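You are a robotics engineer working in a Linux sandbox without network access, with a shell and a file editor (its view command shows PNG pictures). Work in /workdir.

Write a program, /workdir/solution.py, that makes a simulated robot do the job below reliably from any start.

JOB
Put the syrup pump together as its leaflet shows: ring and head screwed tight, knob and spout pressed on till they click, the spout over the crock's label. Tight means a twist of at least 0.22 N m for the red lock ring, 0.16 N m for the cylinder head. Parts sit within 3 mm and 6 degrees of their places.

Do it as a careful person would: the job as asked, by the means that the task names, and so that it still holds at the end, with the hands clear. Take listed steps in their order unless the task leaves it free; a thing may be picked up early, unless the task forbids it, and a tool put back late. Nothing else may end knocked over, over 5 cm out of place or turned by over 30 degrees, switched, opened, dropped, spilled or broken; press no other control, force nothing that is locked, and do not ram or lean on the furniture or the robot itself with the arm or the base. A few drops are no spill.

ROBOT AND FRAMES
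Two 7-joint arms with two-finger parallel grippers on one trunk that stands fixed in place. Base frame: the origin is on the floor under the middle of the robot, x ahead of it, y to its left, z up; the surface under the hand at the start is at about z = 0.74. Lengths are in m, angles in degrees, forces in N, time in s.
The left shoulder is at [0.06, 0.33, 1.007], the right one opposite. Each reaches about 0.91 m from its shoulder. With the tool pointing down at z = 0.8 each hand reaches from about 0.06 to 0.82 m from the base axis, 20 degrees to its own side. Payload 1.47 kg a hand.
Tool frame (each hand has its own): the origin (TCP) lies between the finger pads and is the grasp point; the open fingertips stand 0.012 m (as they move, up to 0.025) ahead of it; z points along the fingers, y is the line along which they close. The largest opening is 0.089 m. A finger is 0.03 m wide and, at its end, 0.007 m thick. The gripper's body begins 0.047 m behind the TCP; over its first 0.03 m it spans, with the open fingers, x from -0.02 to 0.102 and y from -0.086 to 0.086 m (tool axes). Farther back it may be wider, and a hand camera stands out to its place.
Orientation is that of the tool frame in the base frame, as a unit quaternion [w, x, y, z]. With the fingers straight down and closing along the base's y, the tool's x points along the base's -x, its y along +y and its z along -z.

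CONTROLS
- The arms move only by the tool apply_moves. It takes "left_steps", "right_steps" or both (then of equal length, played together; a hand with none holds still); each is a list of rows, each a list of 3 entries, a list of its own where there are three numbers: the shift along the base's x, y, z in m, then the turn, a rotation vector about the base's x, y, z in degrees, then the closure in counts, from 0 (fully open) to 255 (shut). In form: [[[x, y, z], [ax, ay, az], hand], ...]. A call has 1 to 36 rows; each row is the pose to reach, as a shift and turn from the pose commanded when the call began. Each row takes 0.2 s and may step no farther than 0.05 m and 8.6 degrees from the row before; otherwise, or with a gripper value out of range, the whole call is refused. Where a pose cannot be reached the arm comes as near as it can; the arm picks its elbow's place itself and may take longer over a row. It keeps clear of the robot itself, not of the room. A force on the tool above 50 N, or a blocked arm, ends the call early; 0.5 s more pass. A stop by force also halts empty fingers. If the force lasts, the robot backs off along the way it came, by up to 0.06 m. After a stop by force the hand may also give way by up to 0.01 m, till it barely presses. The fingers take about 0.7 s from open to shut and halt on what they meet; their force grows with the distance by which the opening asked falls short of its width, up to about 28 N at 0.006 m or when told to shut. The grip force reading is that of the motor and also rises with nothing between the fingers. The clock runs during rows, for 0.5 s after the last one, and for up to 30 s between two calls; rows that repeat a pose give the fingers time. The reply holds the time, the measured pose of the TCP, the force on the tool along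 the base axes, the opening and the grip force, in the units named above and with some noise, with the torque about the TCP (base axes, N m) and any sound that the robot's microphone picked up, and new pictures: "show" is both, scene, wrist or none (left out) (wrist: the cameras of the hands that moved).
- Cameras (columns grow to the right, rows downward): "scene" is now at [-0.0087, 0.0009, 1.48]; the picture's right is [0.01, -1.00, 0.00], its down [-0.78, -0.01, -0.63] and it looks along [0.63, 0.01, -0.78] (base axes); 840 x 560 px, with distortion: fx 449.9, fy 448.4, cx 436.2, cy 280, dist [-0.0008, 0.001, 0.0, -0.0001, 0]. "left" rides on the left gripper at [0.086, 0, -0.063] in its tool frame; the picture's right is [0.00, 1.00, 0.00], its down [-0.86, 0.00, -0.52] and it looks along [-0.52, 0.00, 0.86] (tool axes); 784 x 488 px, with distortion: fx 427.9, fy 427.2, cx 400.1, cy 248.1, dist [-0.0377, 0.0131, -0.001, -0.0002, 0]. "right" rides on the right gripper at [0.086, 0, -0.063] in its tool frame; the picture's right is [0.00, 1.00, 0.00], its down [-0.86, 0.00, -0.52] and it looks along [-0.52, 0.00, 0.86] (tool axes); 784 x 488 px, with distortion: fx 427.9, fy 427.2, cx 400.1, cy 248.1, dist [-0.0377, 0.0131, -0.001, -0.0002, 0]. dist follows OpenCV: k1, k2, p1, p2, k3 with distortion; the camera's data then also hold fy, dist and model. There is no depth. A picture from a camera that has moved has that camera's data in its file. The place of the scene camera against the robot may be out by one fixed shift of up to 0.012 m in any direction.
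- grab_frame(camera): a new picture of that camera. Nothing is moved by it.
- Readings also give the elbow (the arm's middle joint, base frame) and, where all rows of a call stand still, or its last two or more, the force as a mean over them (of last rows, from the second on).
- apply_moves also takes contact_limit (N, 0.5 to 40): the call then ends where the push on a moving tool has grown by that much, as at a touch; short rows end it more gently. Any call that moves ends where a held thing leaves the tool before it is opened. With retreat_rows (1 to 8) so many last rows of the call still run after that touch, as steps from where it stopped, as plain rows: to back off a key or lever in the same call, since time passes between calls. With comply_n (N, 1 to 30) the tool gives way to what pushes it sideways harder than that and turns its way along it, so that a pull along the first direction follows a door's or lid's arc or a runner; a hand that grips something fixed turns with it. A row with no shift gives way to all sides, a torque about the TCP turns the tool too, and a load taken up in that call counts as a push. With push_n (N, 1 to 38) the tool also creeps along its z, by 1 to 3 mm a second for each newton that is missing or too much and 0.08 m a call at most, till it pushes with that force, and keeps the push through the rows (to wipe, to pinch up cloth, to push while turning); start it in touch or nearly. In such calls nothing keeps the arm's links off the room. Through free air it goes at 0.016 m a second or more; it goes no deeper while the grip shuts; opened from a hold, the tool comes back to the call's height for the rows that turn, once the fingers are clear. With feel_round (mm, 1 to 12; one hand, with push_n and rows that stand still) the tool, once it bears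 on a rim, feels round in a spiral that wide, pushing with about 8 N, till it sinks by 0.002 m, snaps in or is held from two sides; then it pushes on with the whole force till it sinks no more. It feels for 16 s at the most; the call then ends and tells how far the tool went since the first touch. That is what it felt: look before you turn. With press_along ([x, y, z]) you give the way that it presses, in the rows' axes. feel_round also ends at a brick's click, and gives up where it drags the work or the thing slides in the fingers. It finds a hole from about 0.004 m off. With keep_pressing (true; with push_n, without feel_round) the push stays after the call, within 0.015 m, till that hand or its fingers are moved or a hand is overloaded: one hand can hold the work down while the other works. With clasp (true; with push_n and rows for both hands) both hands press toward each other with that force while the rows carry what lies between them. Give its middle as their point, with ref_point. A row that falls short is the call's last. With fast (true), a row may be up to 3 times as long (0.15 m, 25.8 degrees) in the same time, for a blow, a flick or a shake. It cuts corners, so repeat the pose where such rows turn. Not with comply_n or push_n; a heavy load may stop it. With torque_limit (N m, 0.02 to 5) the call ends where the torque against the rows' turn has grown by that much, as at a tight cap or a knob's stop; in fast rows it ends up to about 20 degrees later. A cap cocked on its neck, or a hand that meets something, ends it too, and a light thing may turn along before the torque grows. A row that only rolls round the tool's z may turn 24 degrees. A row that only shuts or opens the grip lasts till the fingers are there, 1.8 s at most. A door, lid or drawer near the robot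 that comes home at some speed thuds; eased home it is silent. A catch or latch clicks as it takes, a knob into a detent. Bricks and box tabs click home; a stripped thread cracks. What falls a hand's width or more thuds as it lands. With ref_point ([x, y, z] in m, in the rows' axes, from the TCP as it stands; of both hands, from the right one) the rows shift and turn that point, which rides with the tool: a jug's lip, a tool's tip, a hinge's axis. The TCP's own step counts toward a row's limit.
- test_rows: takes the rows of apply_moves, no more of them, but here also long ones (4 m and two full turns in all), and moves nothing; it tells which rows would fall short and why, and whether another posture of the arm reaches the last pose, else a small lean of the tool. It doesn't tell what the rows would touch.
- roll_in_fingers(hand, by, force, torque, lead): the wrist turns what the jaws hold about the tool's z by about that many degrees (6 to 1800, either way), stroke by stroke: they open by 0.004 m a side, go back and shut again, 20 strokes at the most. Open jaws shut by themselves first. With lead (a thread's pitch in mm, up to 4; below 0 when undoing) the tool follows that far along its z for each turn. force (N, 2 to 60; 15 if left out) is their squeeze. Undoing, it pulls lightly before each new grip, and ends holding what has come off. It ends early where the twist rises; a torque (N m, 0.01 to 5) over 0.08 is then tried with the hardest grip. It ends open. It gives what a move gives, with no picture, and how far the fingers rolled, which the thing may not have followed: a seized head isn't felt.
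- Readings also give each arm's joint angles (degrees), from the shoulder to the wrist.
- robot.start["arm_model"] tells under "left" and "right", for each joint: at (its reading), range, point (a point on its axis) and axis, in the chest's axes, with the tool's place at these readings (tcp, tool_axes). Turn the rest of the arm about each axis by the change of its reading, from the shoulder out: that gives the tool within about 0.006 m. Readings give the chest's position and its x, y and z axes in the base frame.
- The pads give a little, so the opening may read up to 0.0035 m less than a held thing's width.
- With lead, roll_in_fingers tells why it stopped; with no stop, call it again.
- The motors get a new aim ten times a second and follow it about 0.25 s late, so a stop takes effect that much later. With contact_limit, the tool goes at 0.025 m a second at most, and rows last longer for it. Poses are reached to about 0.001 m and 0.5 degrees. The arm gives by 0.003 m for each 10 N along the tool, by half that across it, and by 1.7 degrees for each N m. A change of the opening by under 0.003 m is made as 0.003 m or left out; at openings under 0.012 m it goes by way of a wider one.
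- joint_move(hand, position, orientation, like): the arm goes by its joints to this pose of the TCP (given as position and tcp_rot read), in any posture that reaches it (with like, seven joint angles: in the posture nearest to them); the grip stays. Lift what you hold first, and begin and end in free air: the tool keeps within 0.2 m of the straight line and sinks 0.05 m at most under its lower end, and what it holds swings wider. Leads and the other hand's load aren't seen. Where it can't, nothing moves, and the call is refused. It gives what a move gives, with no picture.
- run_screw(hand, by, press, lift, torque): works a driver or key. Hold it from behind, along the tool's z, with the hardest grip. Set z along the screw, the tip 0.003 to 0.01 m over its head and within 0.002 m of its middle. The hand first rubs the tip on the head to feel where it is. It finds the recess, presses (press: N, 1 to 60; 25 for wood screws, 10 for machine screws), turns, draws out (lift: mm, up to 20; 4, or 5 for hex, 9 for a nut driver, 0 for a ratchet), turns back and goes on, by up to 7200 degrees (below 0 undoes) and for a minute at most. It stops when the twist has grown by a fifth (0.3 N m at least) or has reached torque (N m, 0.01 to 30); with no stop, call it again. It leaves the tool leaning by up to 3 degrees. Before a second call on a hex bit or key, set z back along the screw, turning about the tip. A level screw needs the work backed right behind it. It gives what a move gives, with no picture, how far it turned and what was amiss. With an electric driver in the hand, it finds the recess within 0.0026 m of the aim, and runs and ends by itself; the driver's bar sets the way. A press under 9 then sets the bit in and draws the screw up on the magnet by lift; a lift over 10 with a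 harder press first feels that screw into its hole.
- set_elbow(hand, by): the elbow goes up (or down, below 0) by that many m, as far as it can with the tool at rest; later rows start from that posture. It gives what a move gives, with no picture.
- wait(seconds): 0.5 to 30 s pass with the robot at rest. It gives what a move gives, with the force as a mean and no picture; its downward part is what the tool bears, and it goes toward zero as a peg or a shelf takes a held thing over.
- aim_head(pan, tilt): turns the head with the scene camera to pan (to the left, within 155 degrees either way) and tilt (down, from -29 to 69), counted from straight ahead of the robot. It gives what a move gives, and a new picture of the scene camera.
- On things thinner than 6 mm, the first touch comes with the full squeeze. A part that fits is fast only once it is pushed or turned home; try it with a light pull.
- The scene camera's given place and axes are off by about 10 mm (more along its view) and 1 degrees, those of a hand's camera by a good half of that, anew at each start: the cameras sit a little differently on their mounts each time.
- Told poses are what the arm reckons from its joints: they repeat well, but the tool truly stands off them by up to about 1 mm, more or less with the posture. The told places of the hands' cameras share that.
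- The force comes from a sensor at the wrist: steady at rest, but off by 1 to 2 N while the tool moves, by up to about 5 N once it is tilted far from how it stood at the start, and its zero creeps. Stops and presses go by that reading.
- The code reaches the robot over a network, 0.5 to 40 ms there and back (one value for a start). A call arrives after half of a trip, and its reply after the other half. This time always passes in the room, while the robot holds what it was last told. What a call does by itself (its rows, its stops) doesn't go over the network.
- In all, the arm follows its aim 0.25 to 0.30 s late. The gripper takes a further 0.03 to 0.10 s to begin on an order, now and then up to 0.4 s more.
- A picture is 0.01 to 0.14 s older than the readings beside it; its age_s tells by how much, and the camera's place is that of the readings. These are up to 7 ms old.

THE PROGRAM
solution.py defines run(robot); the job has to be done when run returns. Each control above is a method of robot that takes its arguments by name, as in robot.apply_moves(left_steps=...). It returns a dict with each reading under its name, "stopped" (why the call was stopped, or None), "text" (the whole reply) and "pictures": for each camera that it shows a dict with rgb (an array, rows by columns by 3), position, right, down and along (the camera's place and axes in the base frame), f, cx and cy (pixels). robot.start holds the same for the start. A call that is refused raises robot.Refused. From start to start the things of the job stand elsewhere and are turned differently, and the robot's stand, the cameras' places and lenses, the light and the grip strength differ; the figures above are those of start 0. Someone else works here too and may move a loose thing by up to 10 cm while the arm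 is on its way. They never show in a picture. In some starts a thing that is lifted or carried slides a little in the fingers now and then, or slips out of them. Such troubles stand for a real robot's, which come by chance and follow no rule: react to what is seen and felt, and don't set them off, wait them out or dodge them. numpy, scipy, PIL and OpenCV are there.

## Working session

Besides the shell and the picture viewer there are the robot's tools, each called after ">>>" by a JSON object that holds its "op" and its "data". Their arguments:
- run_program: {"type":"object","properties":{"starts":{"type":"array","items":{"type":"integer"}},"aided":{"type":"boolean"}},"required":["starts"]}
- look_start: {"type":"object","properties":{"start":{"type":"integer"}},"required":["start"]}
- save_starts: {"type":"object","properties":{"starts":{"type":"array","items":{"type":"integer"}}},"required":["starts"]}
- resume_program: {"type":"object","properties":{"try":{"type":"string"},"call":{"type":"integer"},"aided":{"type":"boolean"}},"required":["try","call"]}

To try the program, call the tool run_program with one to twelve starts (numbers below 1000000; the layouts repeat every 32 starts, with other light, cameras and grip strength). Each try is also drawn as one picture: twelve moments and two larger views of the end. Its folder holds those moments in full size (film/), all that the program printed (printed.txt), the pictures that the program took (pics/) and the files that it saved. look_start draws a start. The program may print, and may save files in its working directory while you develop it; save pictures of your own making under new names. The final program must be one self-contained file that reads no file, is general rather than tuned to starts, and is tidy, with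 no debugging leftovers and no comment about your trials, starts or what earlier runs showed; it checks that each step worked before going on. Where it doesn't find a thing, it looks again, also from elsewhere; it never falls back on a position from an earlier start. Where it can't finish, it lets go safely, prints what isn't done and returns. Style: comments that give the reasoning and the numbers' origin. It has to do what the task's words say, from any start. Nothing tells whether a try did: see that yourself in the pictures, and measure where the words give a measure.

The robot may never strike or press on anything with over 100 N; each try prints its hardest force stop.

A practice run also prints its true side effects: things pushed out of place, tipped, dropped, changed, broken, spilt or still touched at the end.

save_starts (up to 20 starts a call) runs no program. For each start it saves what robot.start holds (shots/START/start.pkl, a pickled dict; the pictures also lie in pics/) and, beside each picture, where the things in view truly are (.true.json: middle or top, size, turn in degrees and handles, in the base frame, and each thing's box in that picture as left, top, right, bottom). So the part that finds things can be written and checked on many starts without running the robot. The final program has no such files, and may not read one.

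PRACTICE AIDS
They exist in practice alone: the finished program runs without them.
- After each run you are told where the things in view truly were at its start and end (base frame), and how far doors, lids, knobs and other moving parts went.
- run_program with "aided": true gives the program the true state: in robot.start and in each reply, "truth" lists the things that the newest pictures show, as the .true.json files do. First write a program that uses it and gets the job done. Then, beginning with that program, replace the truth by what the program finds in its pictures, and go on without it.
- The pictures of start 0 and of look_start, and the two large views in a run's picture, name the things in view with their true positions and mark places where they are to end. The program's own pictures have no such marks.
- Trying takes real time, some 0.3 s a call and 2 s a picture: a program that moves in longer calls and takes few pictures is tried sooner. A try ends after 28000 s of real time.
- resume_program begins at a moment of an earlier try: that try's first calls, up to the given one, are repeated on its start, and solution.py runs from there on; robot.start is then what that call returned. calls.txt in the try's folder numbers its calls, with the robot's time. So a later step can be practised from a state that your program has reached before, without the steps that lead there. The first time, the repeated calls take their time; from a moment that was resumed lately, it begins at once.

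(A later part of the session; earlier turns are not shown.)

```bash
cd /workdir && wc -l src/*.py && cat src/60_grasp.py
```

```text
    13 src/00_head.py
    96 src/10_geom.py
   230 src/20_shapes.py
    70 src/25_parts.py
    47 src/28_hand.py
   260 src/30_view.py
   177 src/35_search.py
   421 src/40_bench.py
    83 src/50_chain.py
   318 src/55_arm.py
   121 src/60_grasp.py
   674 src/70_job.py
  2510 total
# ---------------------------------------------------------------------------------------------
# Choosing an arm and a grasp
# ---------------------------------------------------------------------------------------------

@dataclass
class Plan:
    """How a part gets from one pose to another."""

    cost: float = np.inf
    arm: Arm = None
    start: np.ndarray = None  # a round part's frame is turned to suit the goal
    goal: np.ndarray = None
    grasp: np.ndarray = None  # the tool's pose in the part's frame
    grip: Grip = None

    @property
    def pick(self):
        return self.start @ self.grasp


def grasps(grip, tilt):
    """Ways to lay the pads on a grip, as (cost, tool poses for all spins), the best first.

    The hand is tilted about the line along which it closes; above 0, its camera is on top. The
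    contact lies some way in from the pad's lower side edge and from its end, as far as leaves
    the pad's lowest corner above the grip's floor. The pad is 30 mm wide.
    """
    rotations = turn(Y, tilt + 180 * (grip.floor > grip.height)) @ DOWN
    rotations = turn(Y, grip.tipped) @ turn(Z, grip.spins) @ rotations
    sin, cos = np.sin(np.radians(abs(tilt))), max(np.cos(np.radians(tilt)), 0.01)
    found = []
    for side in [6] * (abs(tilt) == 45) if grip.corner else grip.sides:
        deepest = (abs(grip.height - grip.floor) - side * sin) / cos
        for end in {min(depth, deepest) for depth in (12, 7, 3)} if deepest > 2.8 else ():
            on_pad = np.array([np.copysign(1, tilt) * (side - 15), 0, -end]) * MM
            on_pad[2] += fingertip(grip.width * MM)
            cost = ((side - 15) / 8) ** 2 + 6 / end
            found.append((cost, pose(rotations, grip.contact - rotations @ on_pad)))
    return sorted(found, key=lambda grasp: grasp[0])


def awkwardness(frames):
    """What the attitudes of tool poses cost. The hand works best pointing down, with its fingers
    side by side, and never with its camera right underneath.
    """
    camera, askew = frames[:, 2, 0], abs(frames[:, 2, 1])
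    costs = ((180 - lean(frames)) / 35) ** 2 + (askew / 0.2) ** 2
    return np.where((camera > -0.88) & (askew < 0.5) & (lean(frames) > 59), costs, np.inf)


class Planner:
    """Weighs all arms, tilts, spins and places on the pads for one part."""

    TILTS = sorted([*range(-60, 121, 15), -22, -7, 7, 22], key=abs)

    def __init__(self, arms, relief, failures):
        self.arms, self.relief, self.failures = arms, relief, failures

    def reaching(self, arm, frames, lift):
        """The cost of coming down onto tool poses. What has failed before costs more, above all
        with the same arm.
        """
        costs = arm.effort(np.vstack([frames, raised(frames, lift)]), self.relief)
        failed = sum((6 if by is arm else 4) * near(frames, frame, 0.03, 25)
                     for by, frame in self.failures)
        travel = norm(swing(arm.tool, frames)) / 400 + norm((frames - arm.tool)[:, :3, 3])
        return costs.reshape(2, -1).max(0) + failed + awkwardness(frames) + travel

    def carrying(self, part, start, goal, ceiling=np.inf):
        """The best plan for taking a part from one pose to another, if any is under a ceiling."""
        best, itself = Plan(ceiling), Relief([(part.shape, start)])
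        starts = [start, part.flipped(start, start[:3, 1])][:1 + part.two_ended]
        for tilt, frame, (rank, grip), arm in product(self.TILTS, starts, enumerate(part.grips),
                                                      self.arms):
            ways, spins = grasps(grip, tilt), np.array(grip.spins)
            if not ways:
                continue
            least = sum(awkwardness(end @ ways[0][1]).min() for end in (frame, goal))
            if rank / 2 + ways[0][0] + least >= best.cost:
                continue
            taking = self.reaching(arm, frame @ ways[0][1], 60)
            if np.isinf(taking).all():
                continue
            giving = self.reaching(arm, goal @ ways[0][1], part.entry - part.loose + 30)
            hand, gaping = (hand_points(grip.width + gap, grip.width + GAPE) for gap in (0, GAPE))
            # A round part may be put down at another spin than it was taken at.
            respin = abs(wrapped(spins[:, None] - spins)) / 400
            respin[respin > 0] += 0 if part.round and not grip.tipped else np.inf
            # Weight that hangs beside the grip turns a part more easily about the closing line.
            respin += abs(grip.at[0] * np.cos(np.radians(spins))) / 40
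            for cost, family in ways:
                if rank / 2 + cost + taking.min() + giving.min() >= best.cost:
                    break
                picks, places = frame @ family, goal @ family
                take = taking + self.relief.crowding(carry(picks, hand))
                if not grip.corner:
                    take[np.isinf(itself.crowding(carry(picks, gaping)))] = np.inf
                give = giving + self.relief.crowding(carry(places, hand))
                totals = rank / 2 + cost + take[:, None] + give + respin
                i, j = np.unravel_index(np.argmin(totals), totals.shape)
                if totals[i, j] < best.cost:
                    best = Plan(totals[i, j], arm, picks[i] @ inverse(family[j]), goal, family[j],
                                grip)
        return best

    def bearing(self, grip, frame):
        """The best plan for laying the fingers on a thing that stays where it is, with room to
        turn the hand by 30 degrees either way if the grip allows any spin.
        """
        best, hand = Plan(), hand_points(grip.width, grip.width + GAPE)
        for tilt, arm in product(self.TILTS, self.arms):
            for cost, family in grasps(grip, tilt)[:2]:
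                totals = (cost + self.reaching(arm, frame @ family, 40)
                          + self.relief.crowding(carry(frame @ family, hand)))
                if grip.spins == Grip.spins:
                    totals = ndimage.maximum_filter1d(totals, 5, mode='wrap')
                if totals.min() < best.cost:
                    best = Plan(totals.min(), arm, frame, frame, cheapest(family, totals), grip)
        return best
```

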